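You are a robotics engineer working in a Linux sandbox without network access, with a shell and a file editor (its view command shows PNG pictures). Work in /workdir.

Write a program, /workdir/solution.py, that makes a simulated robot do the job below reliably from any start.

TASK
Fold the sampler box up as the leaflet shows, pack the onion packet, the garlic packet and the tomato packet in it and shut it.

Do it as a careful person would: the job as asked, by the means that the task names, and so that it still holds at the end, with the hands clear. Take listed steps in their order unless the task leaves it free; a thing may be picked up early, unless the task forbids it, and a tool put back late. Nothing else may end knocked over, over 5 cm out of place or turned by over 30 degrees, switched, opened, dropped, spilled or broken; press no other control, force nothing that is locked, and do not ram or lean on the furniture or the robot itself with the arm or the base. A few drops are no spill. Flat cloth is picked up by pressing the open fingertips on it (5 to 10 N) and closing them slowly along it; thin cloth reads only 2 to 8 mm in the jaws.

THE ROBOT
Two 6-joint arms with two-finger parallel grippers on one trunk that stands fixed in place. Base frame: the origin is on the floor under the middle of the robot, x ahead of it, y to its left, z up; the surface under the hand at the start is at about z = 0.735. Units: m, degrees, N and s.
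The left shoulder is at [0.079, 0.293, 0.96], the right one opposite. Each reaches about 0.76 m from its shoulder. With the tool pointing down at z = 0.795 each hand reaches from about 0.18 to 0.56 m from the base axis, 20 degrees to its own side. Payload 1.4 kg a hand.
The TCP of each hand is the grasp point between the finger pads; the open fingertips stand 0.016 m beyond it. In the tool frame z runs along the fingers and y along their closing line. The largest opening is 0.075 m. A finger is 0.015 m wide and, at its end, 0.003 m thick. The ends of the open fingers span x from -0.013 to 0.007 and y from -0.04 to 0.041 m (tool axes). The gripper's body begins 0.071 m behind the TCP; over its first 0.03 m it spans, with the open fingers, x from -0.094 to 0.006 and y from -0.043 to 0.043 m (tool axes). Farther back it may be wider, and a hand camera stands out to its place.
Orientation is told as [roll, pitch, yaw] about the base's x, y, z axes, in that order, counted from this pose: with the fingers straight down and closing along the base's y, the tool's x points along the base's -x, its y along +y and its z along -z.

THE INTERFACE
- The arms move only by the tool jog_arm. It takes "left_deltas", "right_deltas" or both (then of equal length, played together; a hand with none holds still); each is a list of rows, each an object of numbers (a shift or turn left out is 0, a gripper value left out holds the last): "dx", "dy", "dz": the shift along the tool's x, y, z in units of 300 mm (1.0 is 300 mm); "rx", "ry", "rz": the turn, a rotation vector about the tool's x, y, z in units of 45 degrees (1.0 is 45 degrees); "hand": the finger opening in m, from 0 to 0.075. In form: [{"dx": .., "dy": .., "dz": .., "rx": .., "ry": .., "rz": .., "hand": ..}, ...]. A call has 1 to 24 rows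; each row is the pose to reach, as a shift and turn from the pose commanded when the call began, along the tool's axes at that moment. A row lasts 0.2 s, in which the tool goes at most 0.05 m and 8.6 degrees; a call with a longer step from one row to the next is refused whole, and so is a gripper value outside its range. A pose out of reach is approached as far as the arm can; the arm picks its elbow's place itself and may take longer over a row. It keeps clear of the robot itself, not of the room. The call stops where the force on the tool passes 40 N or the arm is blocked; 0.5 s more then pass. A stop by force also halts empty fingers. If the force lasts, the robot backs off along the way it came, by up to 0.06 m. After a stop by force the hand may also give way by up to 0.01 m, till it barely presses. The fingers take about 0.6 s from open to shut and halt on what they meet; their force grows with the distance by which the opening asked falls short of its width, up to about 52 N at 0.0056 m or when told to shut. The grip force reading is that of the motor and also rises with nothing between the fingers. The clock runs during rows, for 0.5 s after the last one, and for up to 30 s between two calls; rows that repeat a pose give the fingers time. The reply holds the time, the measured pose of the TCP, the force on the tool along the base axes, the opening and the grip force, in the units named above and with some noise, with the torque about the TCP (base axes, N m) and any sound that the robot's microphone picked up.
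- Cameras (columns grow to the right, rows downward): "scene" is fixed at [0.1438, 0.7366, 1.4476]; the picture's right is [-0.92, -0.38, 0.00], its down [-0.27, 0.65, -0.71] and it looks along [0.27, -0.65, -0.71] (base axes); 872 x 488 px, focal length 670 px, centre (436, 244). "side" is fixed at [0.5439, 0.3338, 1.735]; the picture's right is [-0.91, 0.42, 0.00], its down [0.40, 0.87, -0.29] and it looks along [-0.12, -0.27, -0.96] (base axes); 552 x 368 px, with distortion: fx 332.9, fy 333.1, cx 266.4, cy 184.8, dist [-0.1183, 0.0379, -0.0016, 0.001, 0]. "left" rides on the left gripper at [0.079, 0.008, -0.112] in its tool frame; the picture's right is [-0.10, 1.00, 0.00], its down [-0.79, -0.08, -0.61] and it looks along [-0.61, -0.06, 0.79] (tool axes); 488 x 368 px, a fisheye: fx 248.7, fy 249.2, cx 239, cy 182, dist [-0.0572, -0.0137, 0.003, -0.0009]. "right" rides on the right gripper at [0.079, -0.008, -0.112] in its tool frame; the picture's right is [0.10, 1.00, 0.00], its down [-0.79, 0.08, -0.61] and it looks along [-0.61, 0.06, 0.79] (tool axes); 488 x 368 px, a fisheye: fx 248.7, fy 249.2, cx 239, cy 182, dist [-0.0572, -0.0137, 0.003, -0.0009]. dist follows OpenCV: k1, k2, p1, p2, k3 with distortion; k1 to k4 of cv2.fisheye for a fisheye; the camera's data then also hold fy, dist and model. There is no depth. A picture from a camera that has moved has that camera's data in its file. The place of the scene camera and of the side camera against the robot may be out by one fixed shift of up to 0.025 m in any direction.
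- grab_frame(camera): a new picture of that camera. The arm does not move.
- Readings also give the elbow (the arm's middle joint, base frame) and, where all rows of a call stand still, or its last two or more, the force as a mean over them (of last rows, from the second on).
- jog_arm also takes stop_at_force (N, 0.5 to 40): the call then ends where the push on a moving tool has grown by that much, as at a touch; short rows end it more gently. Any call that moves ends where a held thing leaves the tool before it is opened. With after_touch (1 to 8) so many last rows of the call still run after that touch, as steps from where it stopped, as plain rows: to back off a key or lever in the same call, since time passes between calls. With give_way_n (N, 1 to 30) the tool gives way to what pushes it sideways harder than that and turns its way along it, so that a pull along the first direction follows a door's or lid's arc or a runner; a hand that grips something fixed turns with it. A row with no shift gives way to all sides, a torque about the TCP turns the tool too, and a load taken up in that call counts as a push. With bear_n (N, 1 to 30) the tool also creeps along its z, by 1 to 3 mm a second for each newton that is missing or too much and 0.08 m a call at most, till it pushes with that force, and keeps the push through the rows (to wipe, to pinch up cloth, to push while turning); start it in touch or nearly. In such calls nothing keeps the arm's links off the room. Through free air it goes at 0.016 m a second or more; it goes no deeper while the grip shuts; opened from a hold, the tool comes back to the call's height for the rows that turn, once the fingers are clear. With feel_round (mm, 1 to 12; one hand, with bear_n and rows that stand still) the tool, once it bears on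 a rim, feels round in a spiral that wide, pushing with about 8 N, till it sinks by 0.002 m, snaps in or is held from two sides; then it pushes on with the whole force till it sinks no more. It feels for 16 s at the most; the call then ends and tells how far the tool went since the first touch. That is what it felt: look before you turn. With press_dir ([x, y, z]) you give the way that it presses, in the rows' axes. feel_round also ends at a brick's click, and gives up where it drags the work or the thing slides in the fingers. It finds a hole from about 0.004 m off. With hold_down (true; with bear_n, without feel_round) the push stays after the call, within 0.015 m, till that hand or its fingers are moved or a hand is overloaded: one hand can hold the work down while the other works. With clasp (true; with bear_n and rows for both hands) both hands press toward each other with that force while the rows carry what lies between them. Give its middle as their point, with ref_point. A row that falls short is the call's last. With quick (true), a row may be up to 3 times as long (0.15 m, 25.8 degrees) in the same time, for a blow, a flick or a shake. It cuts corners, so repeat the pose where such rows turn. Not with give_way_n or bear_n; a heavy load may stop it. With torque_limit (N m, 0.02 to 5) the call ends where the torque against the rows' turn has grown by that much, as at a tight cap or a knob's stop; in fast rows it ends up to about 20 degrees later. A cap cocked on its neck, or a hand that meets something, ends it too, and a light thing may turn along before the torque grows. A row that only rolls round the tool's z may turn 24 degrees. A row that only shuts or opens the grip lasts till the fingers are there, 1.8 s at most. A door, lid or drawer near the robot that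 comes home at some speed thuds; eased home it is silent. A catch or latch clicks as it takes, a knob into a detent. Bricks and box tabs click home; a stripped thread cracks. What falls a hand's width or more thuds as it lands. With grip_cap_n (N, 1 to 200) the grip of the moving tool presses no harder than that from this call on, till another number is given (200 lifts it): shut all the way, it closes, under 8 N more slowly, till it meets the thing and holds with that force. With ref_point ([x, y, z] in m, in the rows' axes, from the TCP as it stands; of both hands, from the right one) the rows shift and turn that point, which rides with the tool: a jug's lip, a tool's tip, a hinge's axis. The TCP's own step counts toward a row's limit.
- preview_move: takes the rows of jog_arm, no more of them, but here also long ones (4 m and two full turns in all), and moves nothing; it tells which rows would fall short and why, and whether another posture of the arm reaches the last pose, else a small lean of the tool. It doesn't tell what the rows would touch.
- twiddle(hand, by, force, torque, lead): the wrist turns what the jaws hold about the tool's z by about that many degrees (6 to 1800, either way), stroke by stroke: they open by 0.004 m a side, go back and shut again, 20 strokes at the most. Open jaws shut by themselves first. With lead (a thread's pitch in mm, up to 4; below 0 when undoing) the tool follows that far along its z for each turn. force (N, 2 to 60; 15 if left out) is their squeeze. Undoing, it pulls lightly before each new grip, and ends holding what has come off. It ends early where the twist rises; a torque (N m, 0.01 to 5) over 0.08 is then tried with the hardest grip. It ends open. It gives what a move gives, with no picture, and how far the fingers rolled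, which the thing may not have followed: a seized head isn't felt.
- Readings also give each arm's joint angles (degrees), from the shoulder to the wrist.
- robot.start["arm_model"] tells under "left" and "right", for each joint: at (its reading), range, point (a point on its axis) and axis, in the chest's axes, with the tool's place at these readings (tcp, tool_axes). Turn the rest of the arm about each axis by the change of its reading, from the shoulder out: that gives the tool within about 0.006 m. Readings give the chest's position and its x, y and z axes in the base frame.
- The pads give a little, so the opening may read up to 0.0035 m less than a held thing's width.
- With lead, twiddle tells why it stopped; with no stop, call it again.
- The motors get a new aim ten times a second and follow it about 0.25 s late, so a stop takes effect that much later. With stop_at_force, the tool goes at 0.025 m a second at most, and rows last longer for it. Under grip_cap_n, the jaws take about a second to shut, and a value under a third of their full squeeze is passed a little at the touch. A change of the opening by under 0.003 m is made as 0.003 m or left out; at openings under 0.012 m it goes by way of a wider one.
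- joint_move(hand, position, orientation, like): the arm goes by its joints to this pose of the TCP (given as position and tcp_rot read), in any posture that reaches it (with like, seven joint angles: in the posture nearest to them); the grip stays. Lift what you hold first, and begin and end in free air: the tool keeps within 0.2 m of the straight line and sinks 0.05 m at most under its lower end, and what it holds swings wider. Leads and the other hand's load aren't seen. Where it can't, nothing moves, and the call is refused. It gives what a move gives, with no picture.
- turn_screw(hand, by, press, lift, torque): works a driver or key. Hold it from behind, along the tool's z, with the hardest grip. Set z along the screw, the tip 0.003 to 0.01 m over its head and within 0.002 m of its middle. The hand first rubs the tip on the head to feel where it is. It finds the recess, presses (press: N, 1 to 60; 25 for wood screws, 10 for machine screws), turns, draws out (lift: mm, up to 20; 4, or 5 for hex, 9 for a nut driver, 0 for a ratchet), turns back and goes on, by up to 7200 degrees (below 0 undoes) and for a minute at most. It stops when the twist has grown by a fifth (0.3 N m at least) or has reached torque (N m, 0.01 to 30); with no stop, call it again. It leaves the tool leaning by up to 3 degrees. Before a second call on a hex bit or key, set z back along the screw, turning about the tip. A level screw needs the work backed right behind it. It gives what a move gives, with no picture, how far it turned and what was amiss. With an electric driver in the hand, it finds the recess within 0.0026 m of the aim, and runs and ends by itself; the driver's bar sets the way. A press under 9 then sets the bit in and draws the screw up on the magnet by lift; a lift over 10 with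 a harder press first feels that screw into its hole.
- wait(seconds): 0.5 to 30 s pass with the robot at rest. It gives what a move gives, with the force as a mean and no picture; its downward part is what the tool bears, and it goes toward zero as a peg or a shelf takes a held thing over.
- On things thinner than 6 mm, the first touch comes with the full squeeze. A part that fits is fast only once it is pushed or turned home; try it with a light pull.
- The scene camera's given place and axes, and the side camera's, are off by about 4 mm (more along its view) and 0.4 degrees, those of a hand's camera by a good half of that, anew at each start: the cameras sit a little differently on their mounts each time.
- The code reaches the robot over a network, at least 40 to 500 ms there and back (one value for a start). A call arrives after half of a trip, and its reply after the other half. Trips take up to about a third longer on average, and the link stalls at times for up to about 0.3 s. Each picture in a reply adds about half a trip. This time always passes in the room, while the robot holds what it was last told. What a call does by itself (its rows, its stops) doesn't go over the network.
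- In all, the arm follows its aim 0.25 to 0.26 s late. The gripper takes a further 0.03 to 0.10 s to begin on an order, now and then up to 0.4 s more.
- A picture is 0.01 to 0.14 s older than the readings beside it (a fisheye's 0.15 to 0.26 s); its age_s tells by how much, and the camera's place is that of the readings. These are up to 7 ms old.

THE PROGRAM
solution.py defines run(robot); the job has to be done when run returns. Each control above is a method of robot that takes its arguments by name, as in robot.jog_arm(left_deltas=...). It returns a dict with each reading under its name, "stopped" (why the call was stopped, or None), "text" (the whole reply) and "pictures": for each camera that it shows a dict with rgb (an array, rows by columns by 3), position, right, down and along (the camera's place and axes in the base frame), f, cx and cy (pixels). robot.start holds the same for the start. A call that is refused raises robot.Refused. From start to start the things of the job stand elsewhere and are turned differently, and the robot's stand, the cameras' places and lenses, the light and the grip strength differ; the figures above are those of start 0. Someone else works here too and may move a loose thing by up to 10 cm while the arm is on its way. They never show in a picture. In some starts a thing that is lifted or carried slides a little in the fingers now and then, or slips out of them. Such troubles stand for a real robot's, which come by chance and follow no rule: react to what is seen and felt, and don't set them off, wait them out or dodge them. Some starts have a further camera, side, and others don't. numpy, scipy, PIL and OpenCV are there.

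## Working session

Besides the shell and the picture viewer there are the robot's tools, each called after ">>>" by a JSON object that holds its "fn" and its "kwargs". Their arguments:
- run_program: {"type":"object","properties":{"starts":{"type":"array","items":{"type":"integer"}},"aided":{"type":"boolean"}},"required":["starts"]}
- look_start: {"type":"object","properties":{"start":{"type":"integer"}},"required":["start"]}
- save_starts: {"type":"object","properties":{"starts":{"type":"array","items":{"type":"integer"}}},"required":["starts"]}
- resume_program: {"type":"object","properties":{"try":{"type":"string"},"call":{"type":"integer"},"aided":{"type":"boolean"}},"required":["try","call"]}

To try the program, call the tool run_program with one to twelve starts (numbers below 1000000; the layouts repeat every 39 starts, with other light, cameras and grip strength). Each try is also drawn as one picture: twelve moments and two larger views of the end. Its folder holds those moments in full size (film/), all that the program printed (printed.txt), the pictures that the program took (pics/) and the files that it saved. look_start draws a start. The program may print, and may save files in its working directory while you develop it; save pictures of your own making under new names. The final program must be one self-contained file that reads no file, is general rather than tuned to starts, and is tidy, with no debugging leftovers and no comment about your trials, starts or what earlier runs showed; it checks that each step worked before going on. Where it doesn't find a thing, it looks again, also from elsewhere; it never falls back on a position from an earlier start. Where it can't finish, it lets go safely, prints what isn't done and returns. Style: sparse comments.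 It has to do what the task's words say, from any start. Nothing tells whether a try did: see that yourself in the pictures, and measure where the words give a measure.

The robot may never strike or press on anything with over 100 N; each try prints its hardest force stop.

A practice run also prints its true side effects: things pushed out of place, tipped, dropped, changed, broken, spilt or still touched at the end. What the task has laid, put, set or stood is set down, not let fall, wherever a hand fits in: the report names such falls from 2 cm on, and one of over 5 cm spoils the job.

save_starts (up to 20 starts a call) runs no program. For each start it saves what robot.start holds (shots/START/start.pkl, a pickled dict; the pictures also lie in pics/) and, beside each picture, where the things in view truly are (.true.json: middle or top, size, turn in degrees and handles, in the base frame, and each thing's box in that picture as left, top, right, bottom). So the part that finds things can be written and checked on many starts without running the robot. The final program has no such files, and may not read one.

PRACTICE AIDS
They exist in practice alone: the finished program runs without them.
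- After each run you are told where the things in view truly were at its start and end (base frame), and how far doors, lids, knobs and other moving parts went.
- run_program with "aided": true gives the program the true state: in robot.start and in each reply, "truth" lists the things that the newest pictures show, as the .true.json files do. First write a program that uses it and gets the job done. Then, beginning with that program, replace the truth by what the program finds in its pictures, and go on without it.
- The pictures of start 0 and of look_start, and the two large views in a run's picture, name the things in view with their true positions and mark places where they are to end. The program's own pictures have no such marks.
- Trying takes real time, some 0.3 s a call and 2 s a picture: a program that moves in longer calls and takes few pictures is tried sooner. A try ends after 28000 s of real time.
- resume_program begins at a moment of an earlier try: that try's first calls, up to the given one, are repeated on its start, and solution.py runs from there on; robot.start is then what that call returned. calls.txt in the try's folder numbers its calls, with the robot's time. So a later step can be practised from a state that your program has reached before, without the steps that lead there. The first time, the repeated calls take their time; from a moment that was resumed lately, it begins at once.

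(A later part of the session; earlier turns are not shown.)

```bash
cd /workdir/dev && cat e_plan.py
```

```text
# ---------------------------------------------------------------- choosing strokes and places

def other(hand):
    return HANDS[1 - HANDS.index(hand)]


HOLD_AXES = [(0.0, leaning(np.eye(4), yaw)) for yaw in range(0, 360, 45)]
HOLD_AXES += [((lean / 75) ** 2, rot(EZ, way) @ leaning(np.eye(4), yaw, lean))
              for lean in (18, 35) for way in range(0, 360, 45) for yaw in range(0, 360, 45)]


class Holds:
    """Poses at which the second hand may pin the card down with a force, or else stand in the way of the box."""

    def __init__(self, poses, costs, down):
        self.poses, self.costs, self.down = np.array(poses), np.array(costs), down
        self.off = 0.012 * (EZ if down else -EY)

    def cleared(self, states):
        flat, hand = [n for n in NAMES if all(abs(b.angles.get(m, 0)) < 4 for b in states for m in lineage(n))], balls(self.poses, 0)
        clear = np.min([off_card(box, hand[..., :3], HAND[:, 3], flat + ([] if self.down else STANDING)) for box in states], 0)
        tips = carry(self.poses, TIP)
        keep = (clear > 0.003) & ((np.min([PANELS[n].outside(tips) for n in flat], 0) < -0.008) | (not self.down))
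        return Holds(self.poses[keep], (self.costs + np.maximum(1 - clear / 0.02, 0) ** 2 / 3)[keep], self.down)

    def beside(self, hold, way):
        """What the second hand does at a Way of the first: it stays, or touches the Way's (point, direction, force)."""
        if way.aid is None:
            return Way(hold, 0, -self.down * EZ - way.force * [0.4, 0.4, 0])
        point, direction, force = way.aid
        return Way(touching(hold[:3, :3], point + EX * carry(hold, TIP)[0], direction), 0, force)


def pins(xs, ys, down):
    R = np.array([R for _, R in HOLD_AXES])
    return Holds(np.concatenate([standing(R, mm(x, y, 3) + TABLE * EZ) for x in xs for y in ys]),
                 [cost for cost, _ in HOLD_AXES] * len(xs) * len(ys), down)


def backstops():
    poses, costs = [], []
    for x, yaw, lean, side in itertools.product((-25, 0, 25), range(0, 360, 45), (6, 14), (-24, -12, 0, 12, 24)):
        R = leaning(np.eye(4), yaw, -lean, side)
        P = carry(touching(R, np.zeros(3), EY), skin(0))
        if P[P[:, 2] < 0.056, 1].max() < 0.009 and P[(P[:, 2] > 0.015) & (P[:, 2] < 0.025), 1].max() > -0.0025:
            poses.append(touching(rot(EX, 10) @ R, mm(x, -72.5, 36) + TABLE * EZ, EY))
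            costs.append((side / 60) ** 2 + abs(x) / 200)
    return Holds(poses, costs, 0)


def crowding(between):
    return np.where(between > 0.009, np.maximum(1 - between / 0.06, 0) ** 2 + 50 * np.maximum(0.02 - between, 0), np.inf)


class Task:
    """Strokes that would each do one step, and the ways in which the other hand may hold the box meanwhile.
    `outward` is a direction that had better not point away from the arm; with `persist` a stroke goes on when the
    card slides between the fingers."""

    def __init__(self, touch, strokes, holds=None, hands=HANDS, outward=(0, 0, 0), persist=False):
        self.name, self.hands, self.outward, self.persist, self.strokes, costs, keys = touch[0], hands, outward, persist, [], [], []
        for cost, legs in strokes:
            ways = [way for leg in legs for way in leg]
            clear = min(hand_off_card(w.box, w.T, w.jaw, touch=touch) for w in ways[1::2])
            if clear > 0.002:
                self.strokes.append(legs)
                costs.append(cost + 0.6 * max(1 - clear / 0.012, 0) ** 2)
                work = [way for leg in legs[2:-1] for way in leg]
                far = max(work, key=lambda w: gap(ways[1].T, w.T)[1] / 300 + gap(ways[1].T, w.T)[0])
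                keys.append([ways[0].free(0.045 * EZ), ways[-1].free(0.035 * EZ), ways[1], work[len(work) // 4],
                             work[len(work) // 2], far, max(work, key=lambda w: np.linalg.norm(w.force))])
        self.costs, self.rated, self.pairs = np.array(costs), {}, {}
        self.T, self.wrench = (np.array([[getattr(w, k) for w in ways] for ways in keys]) for k in ('T', 'wrench'))
        if keys:
            self.jaws = np.array([min(w.jaw + 0.025, keys[0][2].jaw) for w in keys[0]])
            aided = [w for w in ways if w.aid]
            self.aided = aided and [max(aided, key=lambda w: w.aid[0][2]), max(aided, key=lambda w: np.linalg.norm(w.aid[2]))]
            self.holds = holds and holds.cleared([w.box for w in keys[0][2:6]])

    def pair_costs(self, i):
        """What each hold costs beside one stroke, by the distance between the two hands."""
        if i not in self.pairs:
            between = apart(balls(self.holds.poses, 0), balls(self.T[i], self.jaws).reshape(-1, 4))
            self.pairs[i] = self.holds.costs + crowding(between)
        return self.pairs[i]

    def options(self, crew, place, limit=2.5):
        """For the box at a place: (cost, hand, stroke's number, hold) for the best few strokes, cheapest first."""
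        G, found = planar(place), []
        for hand in self.hands if self.strokes else ():
            arm, T = crew.arms[hand], G @ self.T
            near = np.flatnonzero(posture(arm, T)[1].min(1) > 4)
            if not len(near):
                continue
            wrench = (self.wrench[near].reshape(-1, 3) @ G[:3, :3].T).reshape(len(near), -1, 6)
            costs, spheres = exerting(arm, T[near], wrench, self.jaws)
            costs = costs.max(1) + self.costs[near] + crew.table.hindrance(T[near], spheres[:, :, 0], self.jaws)
            radial = (T[near, 2, :3, 3] - arm.points[0]) * [2.5, 2.5, 0]
            costs += np.maximum(radial @ G[:3, :3] @ self.outward, 0) * (radial ** 2).sum(1)
            ranks = [k for k in np.argsort(costs)[:12 if self.persist else 6] if costs[k] < limit]
            helper, holds = crew.arms[other(hand)], self.holds
            if not holds:
                parked = limb(helper, crew.parks[helper.name], 0.075)[1]
                found += [(costs[k], hand, near[k], None) for k in ranks if apart(spheres[k], parked).min() > 0.02]
            elif ranks and len(holds.poses):
                H = G @ holds.poses
                spare = np.minimum(posture(helper, H)[1], posture(helper, shifted(H, 0.06 * EZ))[1])
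                reach = np.where(spare > 4, np.maximum(1 - spare / 25, 0) ** 2, np.inf)
                for k in ranks:
                    rough = reach + self.pair_costs(near[k])
                    few = np.r_[np.argsort(rough)[:12], np.argsort(rough)[12:84:2]]
                    few = few[rough[few] + costs[k] < min([limit] + [f[0] + 0.3 for f in found])]
                    if not len(few):
                        continue
                    effort, pinning = exerting(helper, H[few], np.r_[-1.15 * holds.down * EZ, 0, 0, 0], 0)
                    between = apart(pinning, np.swapaxes(spheres[k], 0, 1).reshape(2, -1, 4)).min(1)
                    between = np.minimum(between, apart(limb(helper, shifted(H[few], 0.06 * EZ), 0)[1], spheres[k, :2, 0].reshape(-1, 4)))
                    for way in self.aided:
                        more, aiding = exerting(helper, G @ [holds.beside(holds.poses[j], way).T for j in few], np.r_[G[:3, :3] @ way.aid[2], 0, 0, 0], 0)
                        effort, between = np.maximum(effort, more), np.minimum(between, apart(aiding[:, 0], spheres[k, :, 0].reshape(-1, 4)))
                    total = costs[k] + effort + holds.costs[few] + crowding(between)
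                    total += crew.table.hindrance(H[few, None], pinning[:, :1], 0)
                    found += [(total[j], hand, near[k], holds.poses[few[j]]) for j in np.argsort(total)[:2] if total[j] < limit]
        return sorted(found, key=lambda f: f[0])

    def cost(self, crew, place):
        key = tuple(np.round(place, 3))
        if key not in self.rated:
            self.rated[key] = min([f[0] for f in self.options(crew, place)], default=9.0)
        return self.rated[key]


class Packing(Task):
    """Laying a packet in the box, which has to stand clear of the hand that fetches it at the pose `take`."""

    def __init__(self, strokes, hand, packet, take):
        super().__init__(['floor', 'left side', 'right side'], strokes, hands=[hand])
        self.take, self.fetching = take, shifted(packet @ take, np.outer([0, 0.04, 0.08], EZ))

    def options(self, crew, place, limit=2.5):
        spheres = limb(crew.arms[self.hands[0]], self.fetching, 0.075)[1]
        clear = arm_off_card(Box.lying(*place, crew.box.angles), self.fetching, 0.075, spheres).min() > 0.015
        return super().options(crew, place, limit) if clear else []


def nip_task(box, name, top):
    box, touch = box.home, [name, PANELS[name].parent]
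    if name == 'inner wall':
        box, touch = box.bent({'wall top': 0, name: box.slope(name) - box.angles['front wall']}), touch + ['front wall']
    if box.angles[name] < 4.5:
        return Task(touch, nips(break_crease, box.bent({name: 0}), name), outward=0.6 * PANELS[name].out)
    milder = nips(fold_over, box, name, 130, 0.42) if 'side' in name and box.angles[name] < 62 else []
    return Task(touch, nips(fold_over, box, name, top) + [(cost + 0.6, legs) for cost, legs in milder], outward=0.25 * PANELS[name].out)


def ear_task(box, name, top):
    rest, radius, strokes = box.angles[name], 1000 * PANELS[name].depth - 11, []
    if rest < 30:
        for end, a, b, flip in itertools.product((148, 125, 90) if 'back' in name else (125, 90), (-10, 20), (-10, 12, 30), (1, -1)):
            cost = (a / 70) ** 2 + (b / 80) ** 2 + abs(a - b) / 200 + max(125 - end, 0) / 60
            strokes.append((cost, twist_ear(box.home, name, radius, (a, b), flip, end)))
    else:
        strokes = [((lean / 45) ** 2, push_ear(box.home, name, rot(EZ, way) @ leaning(np.eye(4), yaw, lean), top))
                   for lean, way in [(0, 0)] + [(18, way) for way in range(0, 360, 90)] for yaw in range(0, 360, 45)]
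    return Task([name], strokes, pins((-60, 0, 60), (-140, -95, -35, 35, 95, 150, 215), 14))


def lift_task(box):
    strokes = [((tilt / 60) ** 2 + abs(spot) / 300 + (100 - upright) / 80, lift_front(box.home, spot, tilt, flip, upright))
               for spot, tilt, flip, upright in itertools.product((-40, 0, 40), (-25, 0, 25), (1, -1), (85, 100))]
    return Task(['inner wall', 'wall top'], strokes, pins((-45, 0, 45), (-15, 12), 20))


def roll_task(box):
    spots, sides, ears = ((0,), range(-24, 25, 8), ['left front ear', 'right front ear']) if hanging(box) else ((-15, 0, 15), (-15, 0, 15), [])
    strokes = [((side / 45) ** 2 + abs(spot) / 300, roll_front(box.home, spot, side, yaw)) for spot in spots for side in sides for yaw in (0, 180)]
    return Task([*FRONT, 'floor', *ears], strokes, pins((-68, -55, -30, 0, 30, 55, 68), (15, 40), 18), persist=True)


def click_task(box, y):
    return Task(FRONT, [((lean / 40) ** 2 + (side / 40) ** 2 + abs(x) / 300, press(box.home, leaning(np.eye(4), yaw, lean, side), mm(x, y, 50), 25))
                        for x, yaw, lean, side in itertools.product((-30, 0, 30), (90, 270), (0, 15, -15), (0, 15, -15))])


def back_task(box):
    holds = pins((-55, -20, 20, 55), (-15, 10, 35), 16)
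    if box.slope('lid') > 12:
        return Task(['lid', 'lid flap'], [((lean / 80) ** 2 + (side / 40) ** 2 + abs(x) / 300, push_back(box.home, leaning(np.eye(4), yaw, lean, side), x))
                                          for x, yaw, lean, side in itertools.product((-30, 0, 30), (0, 180, 225, 270, 315), (18, 32), (0, 15, -15))], holds)
    strokes = [((75 - top) / 100 + (top + b - a) / 400, lift_lid(box.home, side + ' lid wing', top, (a, top + b), flip))
               for top, side, a, b, flip in itertools.product((75, 54), SIDES, (-25, -5, 15), (-45, -30, -15), (1, -1)) if top + b > a]
    return Task(['left lid wing', 'right lid wing'], strokes, holds)


def pack_tasks(crew, packet, slot, stacked):
    """For each good grip on a packet, the task of laying it in the box. A packet taken askew turns to fit the jaws."""
    grips, tasks = [], []
    for (hand, arm), yaw, tilt in itertools.product(crew.arms.items(), (90, 270), (0, 14, -14, 28, -28, 40, -40, 48, -48)):
        skews = np.array(list(itertools.product((0, 12, -12, 24, -24), (0, 8, -8))))
        takes = np.array([taking(yaw, tilt, *skew) for skew in skews])
        T = np.stack([shifted(packet @ takes, z * EZ) for z in (0, 0.08)], 1)
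        costs, spheres = exerting(arm, T, np.zeros(6), 0.075)
        costs = costs.max(1) + (tilt / 50) ** 2 + ((skews / [30, 12]) ** 2).sum(1)
        clear = (spheres[:, 0, 0, 9:19] @ [0, 0, 1, -1]).min(1) > packet[2, 3] + 0.008
        costs[~clear | (crew.table.overhead(spheres[:, 0, 0]) < 0)] = np.inf
        grips.append((costs.min(), hand, yaw, tilt, takes[costs.argmin()]))
    for cost, hand, yaw, tilt, take in sorted(grips, key=lambda grip: grip[0]):
        if cost < 4 and sum(task.hands == [hand] for task in tasks) < 4:
            strokes = [(min(cost, 1) / 2, lay_packet(crew.box.home, taking(yaw, tilt), turn, slot, stacked)) for turn in (0, 180)]
            task = Packing(strokes, hand, packet, take)
            tasks += [task] if task.strokes else []
    return tasks


def shut_task(box):
    strokes = [((side / 40) ** 2 + abs(x) / 300, shut_lid(box.home, x, side, yaw))
               for x, yaw, side in itertools.product((-25, 0, 25), (0, 180), (0, 14, -14, 28, -28))]
    return Task(['lid', 'lid flap', 'back wall'], strokes, backstops(), persist=True)


def handles(box):
    return [side for side in SIDES if box.angles[side + ' side'] > 55]


def slide_task(box, route):
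    """Lead the box along a row of places by a raised side; until there is one, drag it under a fingertip."""
    G, strokes = inv(planar(box.place)), []
    for side in handles(box):
        name = side + ' side'
        boxes = [Box(G @ Box.lying(*place).T, {**box.angles, name: 86}) for place in route]
        height = 139 if box.angles['back wall'] > 28 else 129  # over any packets
        for y, tilt, flip in itertools.product((-25, 0, 25), (-25, 0, 25), (1, -1)):
            ways = [Way(grasp(b, name, (SIDES[side] * height, y), tilt, flip), box=b) for b in boxes]
            strokes.append(((tilt / 70) ** 2 + abs(y) / 300, leading(ways, (0.044, 0.04), 25, speed=0.05, turn=20)))
    if strokes:
        return Task(['left side', 'right side'], strokes)
    shifts = (route - route[0])[::2] * [1, 1, 0] @ G[:3, :3].T
    strokes = [(cost + np.hypot(x, y) / 300, drag(box.home, R, mm(x, y, 3), shifts))
               for x, y in ((0, 0), (-60, 0), (60, 0), (0, -95), (0, 95), (0, 170)) for cost, R in HOLD_AXES[:72:3]]
    return Task(['floor', 'front wall', 'back wall', 'lid'], strokes)


COARSE = np.mgrid[0.31:0.54:0.035, -0.1:0.37:0.045, -180:180:18].reshape(3, -1).T, 0.022
FINE = np.mgrid[0.29:0.56:0.02, -0.1:0.42:0.025, -180:180:9].reshape(3, -1).T, 0.015
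SHIFTS = np.mgrid[-0.12:0.13:0.03, -0.15:0.16:0.03, 0:1].reshape(3, -1).T


def shift_to(place, targets):
    step = targets - place
    step[..., 2] = wrap(step[..., 2])
    return step


def route_to(table, box, target):
    """Places along which the box gets to a target without meeting anything, or None."""
    share, step = np.linspace(0, 1, 33)[:, None], shift_to(box.place, target)
    bows = np.array([(x, y, turn * step[2]) for x in (0, -0.035, 0.035, -0.07, -0.105) for y in (0, -0.04, 0.04, 0.09, 0.14) for turn in (0, -0.2, 0.2)])
    routes = box.place + share * step + np.sin(np.pi * share) * bows[:, None]
    room = table.clearance(box, routes)
    wanted = np.minimum(0.035, np.minimum(room[0, 0] + 0.1 * share[:, 0], room[0, -1] + 0.1 * share[::-1, 0]))
    lack = np.maximum(wanted - room, 0).max(1)
    best = (lack * 12 + np.hypot(bows[:, 0], bows[:, 1]) + 0.01 * (bows[:, 2] != 0)).argmin()
    return routes[best, ::4] if lack[best] < 0.014 else None


def stations(crew, tasks, limit, grid, margin):
    """Other places for the box at which one of the tasks costs less than the limit, the best for all of them first."""
    places = grid if handles(crew.box) else crew.box.place + SHIFTS
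    places = places[crew.table.clearance(crew.box, places) > margin]
    step = shift_to(crew.box.place, places)
    effort, found = np.hypot(step[:, 0], step[:, 1]) + (step[:, 2] / 130) ** 2, []
    for i in np.argsort(effort):
        while found and found[0][0] - 0.45 * len(tasks) < effort[i]:
            yield places[heapq.heappop(found)[1]]
        if 0.015 < effort[i] < 4 * (limit - 0.5):
            costs = np.array([task.cost(crew, places[i]) for task in tasks])
            best = costs.argmin()
            if costs[best] < limit:
                nearby = [tasks[best].cost(crew, places[i] + [0.008 * x, 0.008 * y, x * y]) for x, y in ((1, 0), (-1, 1), (-1, -1))]
                costs[best] = max(costs[best], min(max(nearby), costs[best] + 0.6) - 0.15)
            costs += crew.ill_luck(places[i]) / 4
            if costs.min() < limit:
                heapq.heappush(found, (effort[i] + np.minimum(costs, 1.4).sum() + max(costs.min() - 0.7, 0) * 2, i))
    yield from (places[i] for _, i in sorted(found))
```

```bash
cd /workdir/dev && cat f_crew.py
```

```text
# ---------------------------------------------------------------- getting about

VIEWS = ((0, 0.2, (0, 0)), (70, 0.13, (5, 15)), (-70, 0.13, (5, -15)), (0, 0.11, (20, 0)))


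def facing(arm, point):
    """Axes over a point with y toward the arm's foot and z up."""
    y = unit(np.r_[arm.points[0, :2] - point[:2], 0])
    return pose(np.column_stack([np.cross(y, EZ), y, EZ]), point)


class Crew:
    """Both hands at the table: where things are, and how the arms get about between them."""

    def __init__(self, robot):
        self.rig = Rig(robot)
        self.arms = self.rig.arms
        self.box = self.table = self.laden = None
        self.packets, self.packed, self.extra, self.setbacks = {}, {}, {}, []
        self.parks = {h: pose(rot(EZ, s * 5) @ DOWN, (0.3, s * 0.33, TABLE + 0.24)) for h, s in zip(HANDS, (1, -1))}

    def room_for(self, hand, T, jaw):
        """Clearances of an arm in free air: from the table, its joints' limits, tall things and the card, and that of its load."""
        spare, spheres = limb(self.arms[hand], T, jaw)
        rooms = [(spheres[..., 9:, :] @ [0, 0, 1, -1]).min(-1) - TABLE - 0.03, (spare - 3) / 800]
        if self.table:
            rooms.append(self.table.overhead(spheres))
        if self.box:
            rooms.append(arm_off_card(self.box, T, jaw, spheres) - 0.008)
        if hand == self.laden:
            rooms.append(off_card(self.box, carry(T, TIP[None]), 0.06))
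        return np.stack(rooms, -1)

    def stops(self, hand, start, end):
        """Joint angles at which an arm may halt: the two ends, its park, and each end lifted, swung out and drawn in."""
        arm = self.arms[hand]
        park = posture(arm, self.parks[hand])[0] - arm.offset
        stops = [start, end, park]
        for q in (start, end):
            lifted, spare, _ = posture(arm, shifted(arm.fk(q), 0.07 * EZ))
            stops += [lifted] * int(spare > 3) + [q + np.radians([swing, -14, 0, 6, 0, 0]) for swing in (0, -25)] + [np.r_[q[0], park[1:4], q[4:]]]
        return np.array(stops[:2] + [np.clip(q, arm.limits[:, 0] + 0.08, arm.limits[:, 1] - 0.08) for q in stops[2:]])

    def route(self, stops, jaws, barred):
        """The shortest clear row of stops for both arms."""
        @lru_cache(maxsize=None)
        def leg(k, i, j):
            arm = self.arms[HANDS[k]]
            T = arm.fk(np.linspace(stops[k][i], stops[k][j], 20) + arm.offset)
            room = self.room_for(HANDS[k], T, jaws[k])
            return limb(arm, T, jaws[k])[1], (room > np.minimum(0, np.minimum(room[0] * (i < 2), room[-1] * (j < 2))) - 0.002).all()
        left, right = (np.abs(s[:, None] - s).max(-1) for s in stops)
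        left, right = left[:, None, :, None], right[None, :, None, :]
        length = np.maximum(left, right) + 0.2 * (left + right)
        least = min(0.03, *(apart(leg(0, i, i)[0][0], leg(1, i, i)[0][0]) for i in (0, 1))) - 0.003
        queue, done = [(0, 0, [(0, 0)], True)], set()
        while queue:
            _, cost, route, checked = heapq.heappop(queue)
            here = route[-1]
            if here in done:
                continue
            if not checked:
                (A, free_a), (B, free_b) = (leg(k, route[-2][k], here[k]) for k in (0, 1))
                between = apart(A, B)
                if free_a and free_b and between.min() > least and route[-2:] not in barred:
                    cost += 30 * np.maximum(0.07 - between, 0).mean()
                    heapq.heappush(queue, (cost + length[here][1, 1], cost, route, True))
            elif here == (1, 1):
                return route
            else:
                done.add(here)
                for node, step in np.ndenumerate(length[here] + cost + 0.1):
                    heapq.heappush(queue, (step + length[node][1, 1], step, route + [node], False))
        raise Trouble('no clear way for the arms')

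    def travel(self, **goals):
        """Bring hands to Ways in free air, round each other and over the card."""
        arms, barred = list(self.arms.values()), []
        if self.box and any(hand_off_card(self.box, way.T, way.jaw) < -0.001 for way in goals.values()):
            raise Trouble('the box is in the way')
        ends = [arm.reaching(goals[h].T, posture(arm, goals[h].T)[0]) if h in goals else arm.q_goal for h, arm in self.arms.items()]
        grips = [goals[h].grip if h in goals and h != self.laden else arm.jaw for h, arm in self.arms.items()]
        stops = [self.stops(arm.name, arm.q_goal, end) for arm, end in zip(arms, ends)]

        def along(route, k, shares):
            return [stops[k][a[k]] + (stops[k][b[k]] - stops[k][a[k]]) * s for a, b in zip(route, route[1:]) for s in shares(a, b)]

        def allowed(route):
            shares = np.linspace(0, 1, 24 // (len(route) - 1) + 1)[1:]
            return self.rig.allowed(**{arm.name: [Way(arm.fk(q + arm.offset)) for q in along(route, k, lambda a, b: shares)] for k, arm in enumerate(arms)})

        def eased(a, b):
            span = max(np.abs((stops[k][b[k]] - stops[k][a[k]]) * [14, 14, 11, 8.5, 8.5, 8.5]).max() for k in (0, 1))
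            s = np.linspace(0, 1, int(span) + 3)[1:]
            return s + 0.6 * s * (1 - s) * (2 * s - 1)
        while True:
            route = self.route(stops, [max(arm.opening, grip) for arm, grip in zip(arms, grips)], barred)
            if allowed(route):
                break
            if len(barred) > 7:
                raise Trouble('no clear way for the arms')
            end = next((n for n in range(2, len(route)) if not allowed(route[:n])), len(route))
            barred.append(route[end - 2:end])
        for arm in arms:
            arm.lag = LAG.copy()
        self.rig.follow({arm.name: [(q, grips[k], np.zeros(6)) for q in along(route, k, eased)] for k, arm in enumerate(arms)})

    def may_visit(self, hand, poses):
        """Whether the robot would take a hand straight to the first of some poses and on through the others."""
        arm = self.arms[hand]
        before = arm.fk(np.linspace(arm.q_goal + arm.offset, posture(arm, poses[0])[0], 8)[1:-1])
        return self.rig.allowed(**{hand: [Way(T) for T in (*before, *poses)]})

    def park(self):
        self.travel(**{h: Way(self.parks[h], 0.075) for h in HANDS})

    def recover(self):
        """Open the hands unless one carries a packet, draw them off whatever they touch, and park them."""
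        for h, arm in self.arms.items():
            for step in range(5):
                low = arm.tool[2, 3] < TABLE + 0.13
                with contextlib.suppress(Trouble):
                    if low and step == 0 and 0.0015 < arm.opening < 0.07 and h != self.laden:
                        self.rig.move(0.08, squeeze=200, **{h: [Way(arm.tool, min(arm.opening + 0.02 + 0.05 * (arm.opening > 0.014), 0.075))] * 2})
                    elif low and step:
                        way = Way(arm.tool, arm.jaw)
                        self.rig.move(0.08, **{h: [way.back(0.04) if self.rig.allowed(**{h: [way.back(0.04)]}) else way.free(0.03 * EZ)]})
        for _ in range(3):
            with contextlib.suppress(Trouble):
                self.park()
                break
        for h, arm in self.arms.items():
            if not arm.synced or gap(arm.tool, self.parks[h])[0] > 0.05:
                with contextlib.suppress(Trouble):
                    self.rig.jump(h, shifted(self.parks[h], 0.01 * EZ))

    # ------------------------------------------------------------ looking

    def viewpoint(self, hand, point, roll=0, height=0.17, lean=(0, 0), avoid=None):
        """A pose in easy reach from which a hand's camera has the point well in its picture."""
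        arm = self.arms[hand]
        frame = facing(arm, point)
        options = []
        for back, out, rise in itertools.product(np.arange(0, 0.4, 0.02), (0, 12, 24), (0, 0.05)):
            R = leaning(frame, 90 + roll, lean[0] + out, lean[1])
            options.append((back + out / 300 + 2 * rise, pose(R, point + (height + rise) * EZ + (back + 0.3 * height - 0.03) * frame[:3, 1])))
        T = np.array([T for _, T in options])
        spare, spheres = limb(arm, T, 0.075)
        room = self.room_for(hand, T, 0.075).min(-1)
        score = np.minimum(spare, 12) / 20 - [c for c, _ in options] + 10 * np.minimum(room - 0.01, 0) - (room < 0)
        if avoid is not None:
            score += 20 * np.minimum(apart(spheres, avoid) - 0.07, 0)
        return Way(T[score.argmax()], 0.075)

    def gaze(self, point, hands=HANDS, **how):
        """Pictures of a point from the hands, which go where they see it; the nearer hand has the first choice."""
        goals, avoid = {h: Way(self.parks[h], 0.075) for h in HANDS}, None
        for h in sorted(hands, key=lambda h: np.linalg.norm(self.arms[h].points[0] - point)):
            if len(hands) == 1:
                avoid = limb(self.arms[other(h)], self.parks[other(h)], 0.075)[1]
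            view = self.viewpoint(h, point, avoid=avoid, **how)
            spheres = limb(self.arms[h], view.T, 0.075)[1]
            if avoid is None or apart(spheres, avoid) > 0.06:
                goals[h], avoid = view, spheres
        try:
            self.travel(**goals)
        except Trouble:
            self.recover()
        return [self.rig.picture(h) for h in hands]

    def survey(self):
        """Find the blank, and take from views of it how the arms and cameras truly stand."""
        rig, arms = self.rig, list(self.arms.values())
        for h, arm in self.arms.items():
            rig.jump(h, shifted(arm.tool, 0.01 * EZ))
        near = [rig.picture(h) for h in HANDS]
        self.park()
        for _ in range(3):
            fixed, cams = [[rig.picture(c)] for c in rig.cameras], []
            self.box = locate(near + [shots[0] for shots in fixed], Box.lying(0.4, 0.1, 0), range(-180, 180, 6), 0.6)
            for h in HANDS:
                for roll, height, lean in VIEWS:
                    cams += self.gaze(carry(self.box.T, mm(0, 50, 0)), [h], roll=roll, height=height, lean=lean)
                for c, shots in zip(rig.cameras, fixed):
                    shots.append(rig.picture(c))
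            cams = [max(shots, key=lambda cam: support([cam], self.box)[1] * (1.3 if cam is shots[0] else 1)) for shots in fixed] + cams
            self.box = fit(cams, self.box, reaches=(24, 16, 10, 6, 4, 3, 2, 2), sway=(0.0015, 0.005), arms=arms)
            if min(agreement(cams[-4:], self.box), agreement(cams[-8:-4], self.box)) > 0.6:
                break
            for arm in arms:
                arm.offset, arm.seat = np.zeros(6), np.eye(4)
            self.park()
            near = [rig.picture(h) for h in HANDS]
        else:
            raise Trouble('the blank is not to be seen')
        rig.places = {c: cam.T for c, cam in zip(rig.cameras, cams)}
        self.packets = {name: find_packet(cams, name, (0.48, -0.15), 0.36, 0.004)[0] for name in PACKETS}
        self.packets = {name: self.seek(name) for name in PACKETS}
        self.table = map_table(cams, self.box, self.packets.values())

    def seek(self, name):
        """Where a packet lies: looked for where it was, then all over the table from several places."""
        spots = [self.packets.get(name, self.box.T)[:3, 3], self.box.T[:3, 3], *(np.array([0.45, y, TABLE]) for y in (-0.3, -0.1, 0.1, 0.3))]
        for spot, roll in zip(spots * 2, [0] * len(spots) + [60] * len(spots)):
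            cams = self.gaze(spot, ['left' if spot[1] > 0.05 else 'right'], roll=roll)
            packet, score = find_packet(cams, name, spot, 0.16)
            if score > 0.45:
                if self.table is None or self.table.at(self.table.tray, packet[:3, 3]):
                    return packet
                return find_packet(cams, name, packet[:3, 3], 0.03, height=TABLE + 0.002)[0]
        raise Trouble('the %s packet is not to be seen' % name)

    def track(self, name):
        """Find a packet, and note how far along the box it lies or else where it is on the table.
        One that was let go in the box and shows nowhere else has tipped over in there."""
        try:
            packet = self.packets[name] = self.seek(name)
        except Trouble:
            if name in self.packed:
                return
            raise
        x, y, _ = carry(inv(self.box.T), packet[:3, 3])
        self.packed.pop(name, None)
        if abs(x) < 0.082 and abs(y - 0.003) < 0.042:
            self.packed[name] = 1000 * x
            del self.packets[name]
        elif self.box.cast(packet[:3, 3] + EZ, packet[None, :3, 3]).min() == np.inf:
            self.table.add(tray_under([packet]))

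    def mind_packets(self):
        """Bring the map up to date with the packets that lie outside the box."""
        if self.packets:
            cams = self.gaze(np.mean([packet[:3, 3] for packet in self.packets.values()], 0), ['right'])
        for name, known in list(self.packets.items()):
            packet, score = find_packet(cams, name, known[:3, 3], 0.03)
            if score < 0.35 or gap(packet, known)[0] > 0.015:
                self.track(name)

    def measure(self, spans):
        """Find the box anew, with the creases that may have moved within their spans."""
        cams, height = [self.rig.picture(c) for c in HANDS], max(0.17, self.box.cloud()[:, 2].max() - TABLE + 0.075)
        for roll in (0, 50, -50):
            cams += self.gaze(self.box.cloud(list(spans) or ['floor']).mean(0) * [1, 1, 0] + TABLE * EZ, roll=roll, height=height)
            cams += [self.rig.picture(c) for c in self.rig.cameras]
            share, box = read_box(cams, self.box, spans)
            if share < 0.75:
                moved = locate(cams[-2 - len(self.rig.cameras):], box, box.place[2] + np.arange(-42, 43, 6), 0.18 + abs(roll) / 300)
                share, box = max((share, box), read_box(cams, moved, spans), key=lambda found: found[0])
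            if share > 0.6:
                self.box = box
                return
            cams = []
        raise Trouble('the box is not to be made out')

    # ------------------------------------------------------------ running strokes

    def ill_luck(self, place):
        """How often the present step has failed with the box at or near a place."""
        return sum(np.exp(-np.sum((shift_to(failed, place) / [0.06, 0.06, 25]) ** 2)) for failed in self.setbacks)

    def approach(self, task):
        """Bring the hands over the start of the best stroke, and aim it by a last look."""
        trusted = False
        for _ in range(8):
            G, options = planar(self.box.place), task.options(self, self.box.place, 4)
            if not options:
                break
            _, hand, i, hold = options[int(self.ill_luck(self.box.place) + 0.5) % len(options)]
            helper = Way(self.parks[other(hand)], 0.075) if hold is None else Way(shifted(G @ hold, 0.06 * EZ))
            try:
                self.travel(**{hand: task.strokes[i][0][0].moved(G).free(0.045 * EZ), other(hand): helper})
            except Trouble:
                self.setbacks.append(self.box.place)
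                self.recover()
                continue
            share, box = read_box([self.rig.picture(c) for c in (hand, 'scene')], self.box, {})
            if share < 0.6 and not trusted:
                self.measure({})
                trusted = gap(G, planar(self.box.place))[0] < 0.01
                continue
            self.box = box
            distance, angle = gap(G, planar(box.place))
            if distance + angle / 300 > 0.02:
                continue
            G, paths = planar(box.place), []
            for leg in task.strokes[i]:
                paths.append({hand: [way.moved(G) for way in leg]})
                if hold is not None:
                    paths[-1][other(hand)] = [task.holds.beside(hold, way).moved(G) for way in leg]
            whole = {h: [way for path in paths for way in path[h]] for h in paths[0]}
            if self.rig.allowed(**{h: [ways[0].free(0.012 * EZ), *ways[::len(ways) // 22 + 1], ways[-1].free(0.035 * EZ)] for h, ways in whole.items()}):
                return hand, task.strokes[i], paths
            self.setbacks.append(self.box.place)
        raise Trouble('no way to get at the %s' % task.name)

    def perform(self, task):
        hand, legs, paths = self.approach(task)
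        off = self.box.T[:3, :3] @ task.holds.off if task.holds else 0
        self.rig.move(**legs[0].options, **{h: [ways[0] if h == hand else ways[0].free(off)] for h, ways in paths[0].items()})
        for h, (way,) in paths[0].items():
            self.arms[h].learn()
            if h != hand:
                self.rig.move(0.08, **{h: [way.but(force=0.2 * way.force, speed=0.015), way]})
        for leg, path in zip(legs[1:], paths[1:]):
            if not (leg.unless and leg.unless(self.rig, self.arms[hand])):
                self.run(hand, leg, path, task.persist)
        self.rig.move(0.12, **{h: [ways[-1].free(z * EZ) for z in ((0.015, 0.035) if h == hand else (0, 0.06))] for h, ways in paths[-1].items()})
        if not self.arms[hand].synced:
            self.recover()

    def run(self, hand, leg, path, persist):
        pushes = {hand: -EZ, **({other(hand): unit(path[other(hand)][-1].force)} if leg[-1].aid else {})}
        self.extra = {h: self.extra.get(h, 0) * bool(leg.firm) for h in pushes}

        def follow(first, retries=3 * persist):
            more = {h: self.extra[h] * pushes[h] if h in pushes else 0 for h in path}
            try:
                self.rig.move(**{'speed': 0.06, **leg.options}, **{h: [w.but(force=w.force + more[h]) for w in ways[first:]] for h, ways in path.items()})
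            except Trouble as trouble:
                if not retries or 'left the tool' not in str(trouble):
                    raise
                follow(max(first, np.argmin([gap(way.T, self.arms[hand].tool)[0] for way in path[hand]])), retries - 1)
        follow(0)
        for _ in range(4 if leg.firm else 0):
            short = {h: (carry(path[h][-1].T, path[h][-1].at) - carry(self.arms[h].tool, path[h][-1].at)) @ pushes[h] for h in pushes}
            extra = {h: np.clip(self.extra[h] + 190 * short[h], -max(path[h][-1].force @ pushes[h], 0), leg.firm)
                     for h in pushes if not -0.004 < short[h] < 0.003}
            if all(abs(extra[h] - self.extra[h]) < 0.3 for h in extra):
                break
            self.extra.update(extra)
            follow(len(leg) - 1)
        if leg.rest:
            self.rig.rest(leg.rest)
        if leg.finds and not leg.finds[0] < self.arms[hand].opening < leg.finds[1]:
            raise Trouble('the %s hand missed its grip' % hand)

    def slide(self, route):
        """Bring the box along a route, or a part of it; tells whether there was a way."""
        for count in (9, 7, 5, 3):
            task = slide_task(self.box, route[:count])
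            if task.options(self, self.box.place):
                self.perform(task)
                self.box = Box.lying(*route[count - 1], self.box.angles)
                self.measure({})
                return True
        return False

    def routes(self, tasks, now):
        """Routes to places at which a task would cost less than now."""
        searches = [(now - 0.15, *COARSE)] if now < 1.6 else [(1.45, *COARSE), (min(now - 0.15, 2.4), *FINE)]
        for search in searches:
            routes = (route_to(self.table, self.box, place) for place in stations(self, tasks, *search))
            yield from itertools.islice((route for route in routes if route is not None), 10)

    def prepare(self, tasks):
        """The task that goes best, after the box has been brought to where one goes well."""
        if not tasks:
            raise Trouble('it is out of reach')
        for good in (0.9, 1.3, 1.8, 2.5):
            now = min(task.cost(self, self.box.place) for task in tasks) + self.ill_luck(self.box.place) / 4
            if now < good:
                break
            for n, route in enumerate(self.routes(tasks, now)):
                if n == 0 and good == 0.9:
                    self.mind_packets()
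                    route = route_to(self.table, self.box, route[-1])
                if route is not None and self.slide(route):
                    break
            else:
                break
        return min(tasks, key=lambda task: task.cost(self, self.box.place))
```

```bash
cd /workdir/dev && cat c_table.py; echo ------; cat ds.py; echo ------; cat pc.py; echo -----; cat ht.py; echo ----; cat y1.py; cat mk.sh; cat thaw2.py
```

```text
# ---------------------------------------------------------------- the table and the packets

PACKETS = {'onion': 2, 'garlic': 1, 'tomato': 0}
TRAY_TOP = TABLE + 0.006


def packet_print(name, yaw, cell, flipped):
    """What a packet shows from above in red, green and blue: its label and some of its rings, and nothing round them."""
    n = int(0.056 / cell)
    x, y = np.tensordot(rot(EZ, -yaw)[:2, :2], np.mgrid[-n:n + 1, -n:n + 1] * cell * 1000, 1)
    rings = [(0, 11, -29)] if flipped else [(0, -11.4, 2.5), (0, 11.8, -6.6), (1, -13.2, -19.5)]
    parts = [(ink, np.hypot(x - a, y - b) - 11.2) for ink, a, b in rings]
    parts.append((PACKETS[name], np.maximum(np.abs(x) - 21, np.abs(y - 24) - 10 + flipped)))
    inks = np.zeros(x.shape + (3,), np.float32)
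    for ink, beyond in parts:
        inks[..., ink] += np.clip(0.5 - beyond / 4, 0, 1)
    return (1.6 * inks - 0.6 * ((np.abs(x) < 27) & (np.abs(y) < 44))[..., None]).astype(np.float32) / inks.sum()


def find_packet(cams, name, around, radius, cell=0.002, height=TRAY_TOP):
    """The pose of a packet's underside, with x across it, and how well the pictures match it (1 at best)."""
    n = int((radius + 0.056) / cell)
    grid = np.mgrid[-n:n + 1, -n:n + 1, 0:1].reshape(3, 2 * n + 1, -1).transpose(1, 2, 0) * cell + [*around[:2], height + 0.014]
    views = [cam.sample(grid, cam.inks()) for cam in cams]
    seen = np.maximum(sum(valid * 1.0 for valid, _ in views), 1)
    inks = (sum(inks * valid[..., None] for valid, inks in views) / seen[..., None]).astype(np.float32)

    def match(yaw, flipped):
        _, score, _, (j, i) = cv2.minMaxLoc(cv2.matchTemplate(inks, packet_print(name, yaw, cell, flipped), cv2.TM_CCORR))
        return score * (0.8 if flipped else 1), yaw, flipped, i + int(0.056 / cell), j + int(0.056 / cell)
    _, yaw, flipped, _, _ = max(match(yaw, flipped) for yaw in range(-180, 180, 12) for flipped in (0, 1))
    score, yaw, _, i, j = max(match(yaw + turn, flipped) for turn in range(-8, 9, 2))
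    return pose(rot(EZ, yaw), (*grid[i, j, :2], height)), score


def straddle(packet, others):
    """The shift across a packet and the opening at which neither finger comes down on another packet."""
    outline = np.mgrid[-26:27:4, -44:45:4, 0:1].reshape(3, -1).T / 1000
    P = np.vstack([carry(inv(packet) @ T, outline) for T in others] + [[EX, -EX]])
    beside = P[np.abs(P[:, 1]) < 0.02, 0]
    right, left = (np.clip((x[x > 0].min() - 0.03) / 2, 0.001, 0.0105) for x in (beside, -beside))
    return packet[:3, 0] * (right - left) / 2, 0.052 + right + left


def covering(T, V):
    """The cells of the plan that a convex outline V covers under a transform."""
    cells = np.zeros(Plan.X.shape, np.uint8)
    return cv2.fillConvexPoly(cells, np.int32(Plan.cells(carry(T, V))[:, ::-1] * 16), 1, shift=4) > 0


def tray_under(packets):
    return np.any([covering(T, SQUARE * mm(60, 68, 0)) for T in packets], 0)


def map_table(cams, box, packets):
    """Lines that most views agree on give the table's near edge and the foot of what stands at its back."""
    slopes = []
    for cam in cams:
        valid, light = cam.sample(Plan.POINTS, cam.layers()[1])
        slope = np.abs([cv2.Sobel(light, -1, 0, 1), cv2.Sobel(light, -1, 1, 0)]) / 8
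        slopes.append(np.ma.array(np.minimum(slope, 0.06), mask=[cv2.erode(np.uint8(valid), None) == 0] * 2))
    across, along = np.ma.median(np.ma.array(slopes), 0).filled(0.06)
    tray = tray_under(packets)
    known = cv2.dilate(np.uint8(tray | np.any([covering(box.frames[n], PANELS[n].V) for n in NAMES], 0)), np.ones((9, 9))) > 0
    line = np.ma.array(cv2.GaussianBlur(across, (1, 5), 1), mask=known)
    line = np.min([np.ma.median(line[:, (Plan.Y[0] > a) & (Plan.Y[0] < b)], 1).filled(1) for a, b in ((-0.3, 0.1), (0.1, 0.45), (0.47, 0.64))], 0)
    xs = Plan.X[:, 0]
    edge = max([0.13, *xs[(line > 0.012) & (xs < 0.42)]]) - 0.004
    busy = (cv2.GaussianBlur(np.hypot(across, along), (0, 0), 2) > 0.022) & ~known & (Plan.X > 0.52) & (np.abs(Plan.Y - 0.16) < 0.46)
    _, labels, stats, _ = cv2.connectedComponentsWithStats(np.uint8(busy))
    return Table(edge, tray, np.maximum.accumulate(busy & (stats[labels, cv2.CC_STAT_AREA] > 250), 0))


class Table:
    """What else stands on the table: distances from anything at all, and from anything tall."""

    def __init__(self, edge, tray, tall):
        self.edge, self.tray, self.tall, self.taken = edge, tray, tall, tall
        self.add(tray)

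    def add(self, cells):
        self.taken = self.taken | cells
        self.room, self.headroom = (cv2.distanceTransform(np.uint8(~m), cv2.DIST_L2, 5) * Plan.CELL for m in (self.taken, self.tall))

    @staticmethod
    def at(grid, P):
        i, j = np.moveaxis(np.clip(Plan.cells(P).round().astype(int), 0, np.array(grid.shape) - 1), -1, 0)
        return grid[i, j]

    def hindrance(self, T, spheres, jaw):
        """inf for strokes T[n, k] in which a finger would miss the table or meet a thing on it, or the arm would."""
        tips = carry(T, TIP + np.multiply.outer(jaw, [EY / 2, -EY / 2]))
        bad = (tips[..., 2] < TABLE + 0.008) & (tips[..., 0] < self.edge + 0.015)
        bad |= (tips[..., 2] < TABLE + 0.035) & (self.at(self.room, tips) < 0.012)
        body = spheres[..., 9:19, :]
        height = body[..., 2] - body[..., 3] - TABLE
        low = (height < 0.012) | ((height < 0.04) & (self.at(self.room, body) < body[..., 3] + 0.005))
        return np.where(bad.any((1, 2)) | low.any((1, 2)) | (self.overhead(spheres).min(1) < 0), np.inf, 0)

    def overhead(self, spheres):
        return (self.at(self.headroom, spheres) - spheres[..., 3] + 0.15 * (spheres[..., 2] - TABLE) - 0.01).min(-1)

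    def clearance(self, box, places):
        """How much room the box would have at each of the places."""
        G, home = planar(places), box.home
        rim, floor = carry(G, home.cloud()[::3]), carry(G, PANELS['floor'].V)
        return np.minimum(np.minimum(self.at(self.room, rim), rim[..., 0] - 0.12).min(-1), floor[..., 0].min(-1) - self.edge + 0.03)
------
# data set of end views: (run, group index, label, place)
from recal import *
BASE={**dict.fromkeys(NAMES[1:],90.)}
H={'shut':{'back wall':87.5,'lid':95,'lid flap':84},'in':{'back wall':86.6,'lid':85.5,'lid flap':91},'out':{'back wall':86.6,'lid':85.5,'lid flap':51}}
def build():
    out=[]
    for d in sorted(glob.glob('/workdir/runs/09[378]_start*')):
        run=d.split('/')[-1];n=run.split('start')[1];r=Replay(run).load();G=r.groups()
        k=1 if run<'094' else 2
        label={'8231':'in','30327':'out'}.get(n,'shut')
        items=[(g,label) for g in G[-(5 if n=='30327' else k):]]+([(G[-3],'?')] if n=='217' else [])
        for g,lab in items:
            cams=r.group(g);box=locate(cams,Box.lying(.38,.07,0,{**BASE,**H['shut']}),range(-90,90,4),.16)
            if n in('223','202'): box=Box.lying(*(box.place+[0,0,180]),box.angles)
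            c=[]
            for flip in (0,180):
                sh,b=read_box(cams,Box.lying(*(box.place+[0,0,flip]),box.angles),{})
                ink=0
                for cam in cams[:2]:
                    P=carry(b.frames['lid'],np.mgrid[-.07:.07:.002,.125:.235:.002,0:1].transpose(1,2,3,0)[:,:,0]);v,x=cam.sample(P,cam.inks()[...,0].astype(np.float32));ink+=(v*x).sum(0)
                c.append((sh,b,(ink*np.arange(len(ink))).sum()/(ink.sum()+1e-9)))
            out.append((run,g,lab,[x[1].place for x in c]));print(run,g,lab,np.round(c[0][1].place*[1e3,1e3,1]),'%.2f %.2f %.1f'%(c[0][0],c[1][0],c[0][2]),flush=True)
    pickle.dump(out,open('ds.pkl','wb'))
if __name__=='__main__': build()
------
from ds import *
GRID=np.stack(np.meshgrid(np.arange(-.08,.08,.001),np.arange(.12,.24,.001),0*np.ones(1),indexing='xy'),-1)[:,:,0]-[0,0,HALF]
last=None;tiles=[]
for run,g,lab,places in pickle.load(open('ds.pkl','rb')):
    if not any(k in run for k in ('8231','30327','217','190','97523','5070','208')): continue
    if run!=last: r=Replay(run).load();last=run
    cams=r.group(g)
    b,views=best_fit(cams,[Box.lying(*places[0],{**BASE,**H['shut']})],(),(16,10,6,4,3,2,2))
    row=[]
    for v in views:
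        P=carry(b.frames['lid'],GRID);u=v.project(P).astype(np.float32);row.append(cv2.remap(v.rgb[...,::-1].copy(),u[...,0],u[...,1],cv2.INTER_LINEAR))
    row=np.hstack(row)[::-1].copy();cv2.putText(row,run[9:]+' '+lab,(2,12),0,.45,(0,255,255),1)
    for k in range(4): cv2.line(row,(160*k+80,0),(160*k+80,120),(255,255,0),1)
    cv2.line(row,(0,60),(640,60),(255,255,0),1)
    tiles.append(row)
if len(tiles)%2: tiles.append(tiles[0]*0)
cv2.imwrite('/workdir/pics/r.png',np.vstack([np.hstack(tiles[i:i+2]) for i in range(0,len(tiles),2)]))
-----
from ds import *
last=None;rows=[]
for run,g,lab,places in pickle.load(open('ds.pkl','rb')):
    if run!=last: r=Replay(run).load();last=run
    cams=r.group(g);ev={}
    for k,a in H.items():
        b,views=best_fit(cams,[Box.lying(*places[0],{**BASE,**a})],(),(16,10,6,4,3,2,2))
        ev[k]=[evidence([v],b,'floor',1.2) for v in views]
    d=np.array(ev['in'])-ev['shut'];e=np.array(ev['out'])-ev['shut']
    rows.append((lab,run,g,d,e))
for lab in ('shut','?','in','out'):
    R=[x for x in rows if x[0]==lab];R.sort(key=lambda x:-max(x[3].sum(),x[4].sum()))
    for x in (R[:8]+R[-2:] if lab=='shut' else R): print(x[0],x[1],x[2],'in %.0f'%x[3].sum(),np.round(x[3]),'out %.0f'%x[4].sum(),np.round(x[4]))
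----
def main(robot):
    crew=resume2(robot);VERBOSE[0]=2
    chain(crew,8)
#!/bin/bash
cd /workdir/dev; cat [a-g]_*.py devlib.py "$@" > ../solution.py; python3 -m py_compile ../solution.py && rm -rf ../__pycache__
# states for resuming tries of a final build, keyed by the left arm's model reading
from recal import *
import zlib
out={}
for run in sys.argv[1:]:
    r=Replay(run).load();j=r.job;edge,taken,tall=r.tab
    d={h:(a.offset.tolist(),a.seat.tolist()) for h,a in j.arms.items()}
    d.update(places={k:v.tolist() for k,v in j.rig.places.items()},edge=float(edge),tall=(260-tall.sum(0)).tolist(),low=zlib.compress(np.packbits(taken&~tall).tobytes()),scene=list(j.rig.robot.start['pictures']['scene']['position']),run=run)
    out[run]=d
open('/workdir/dev/st.py','w').write('STATES=%r\n'%out)
```

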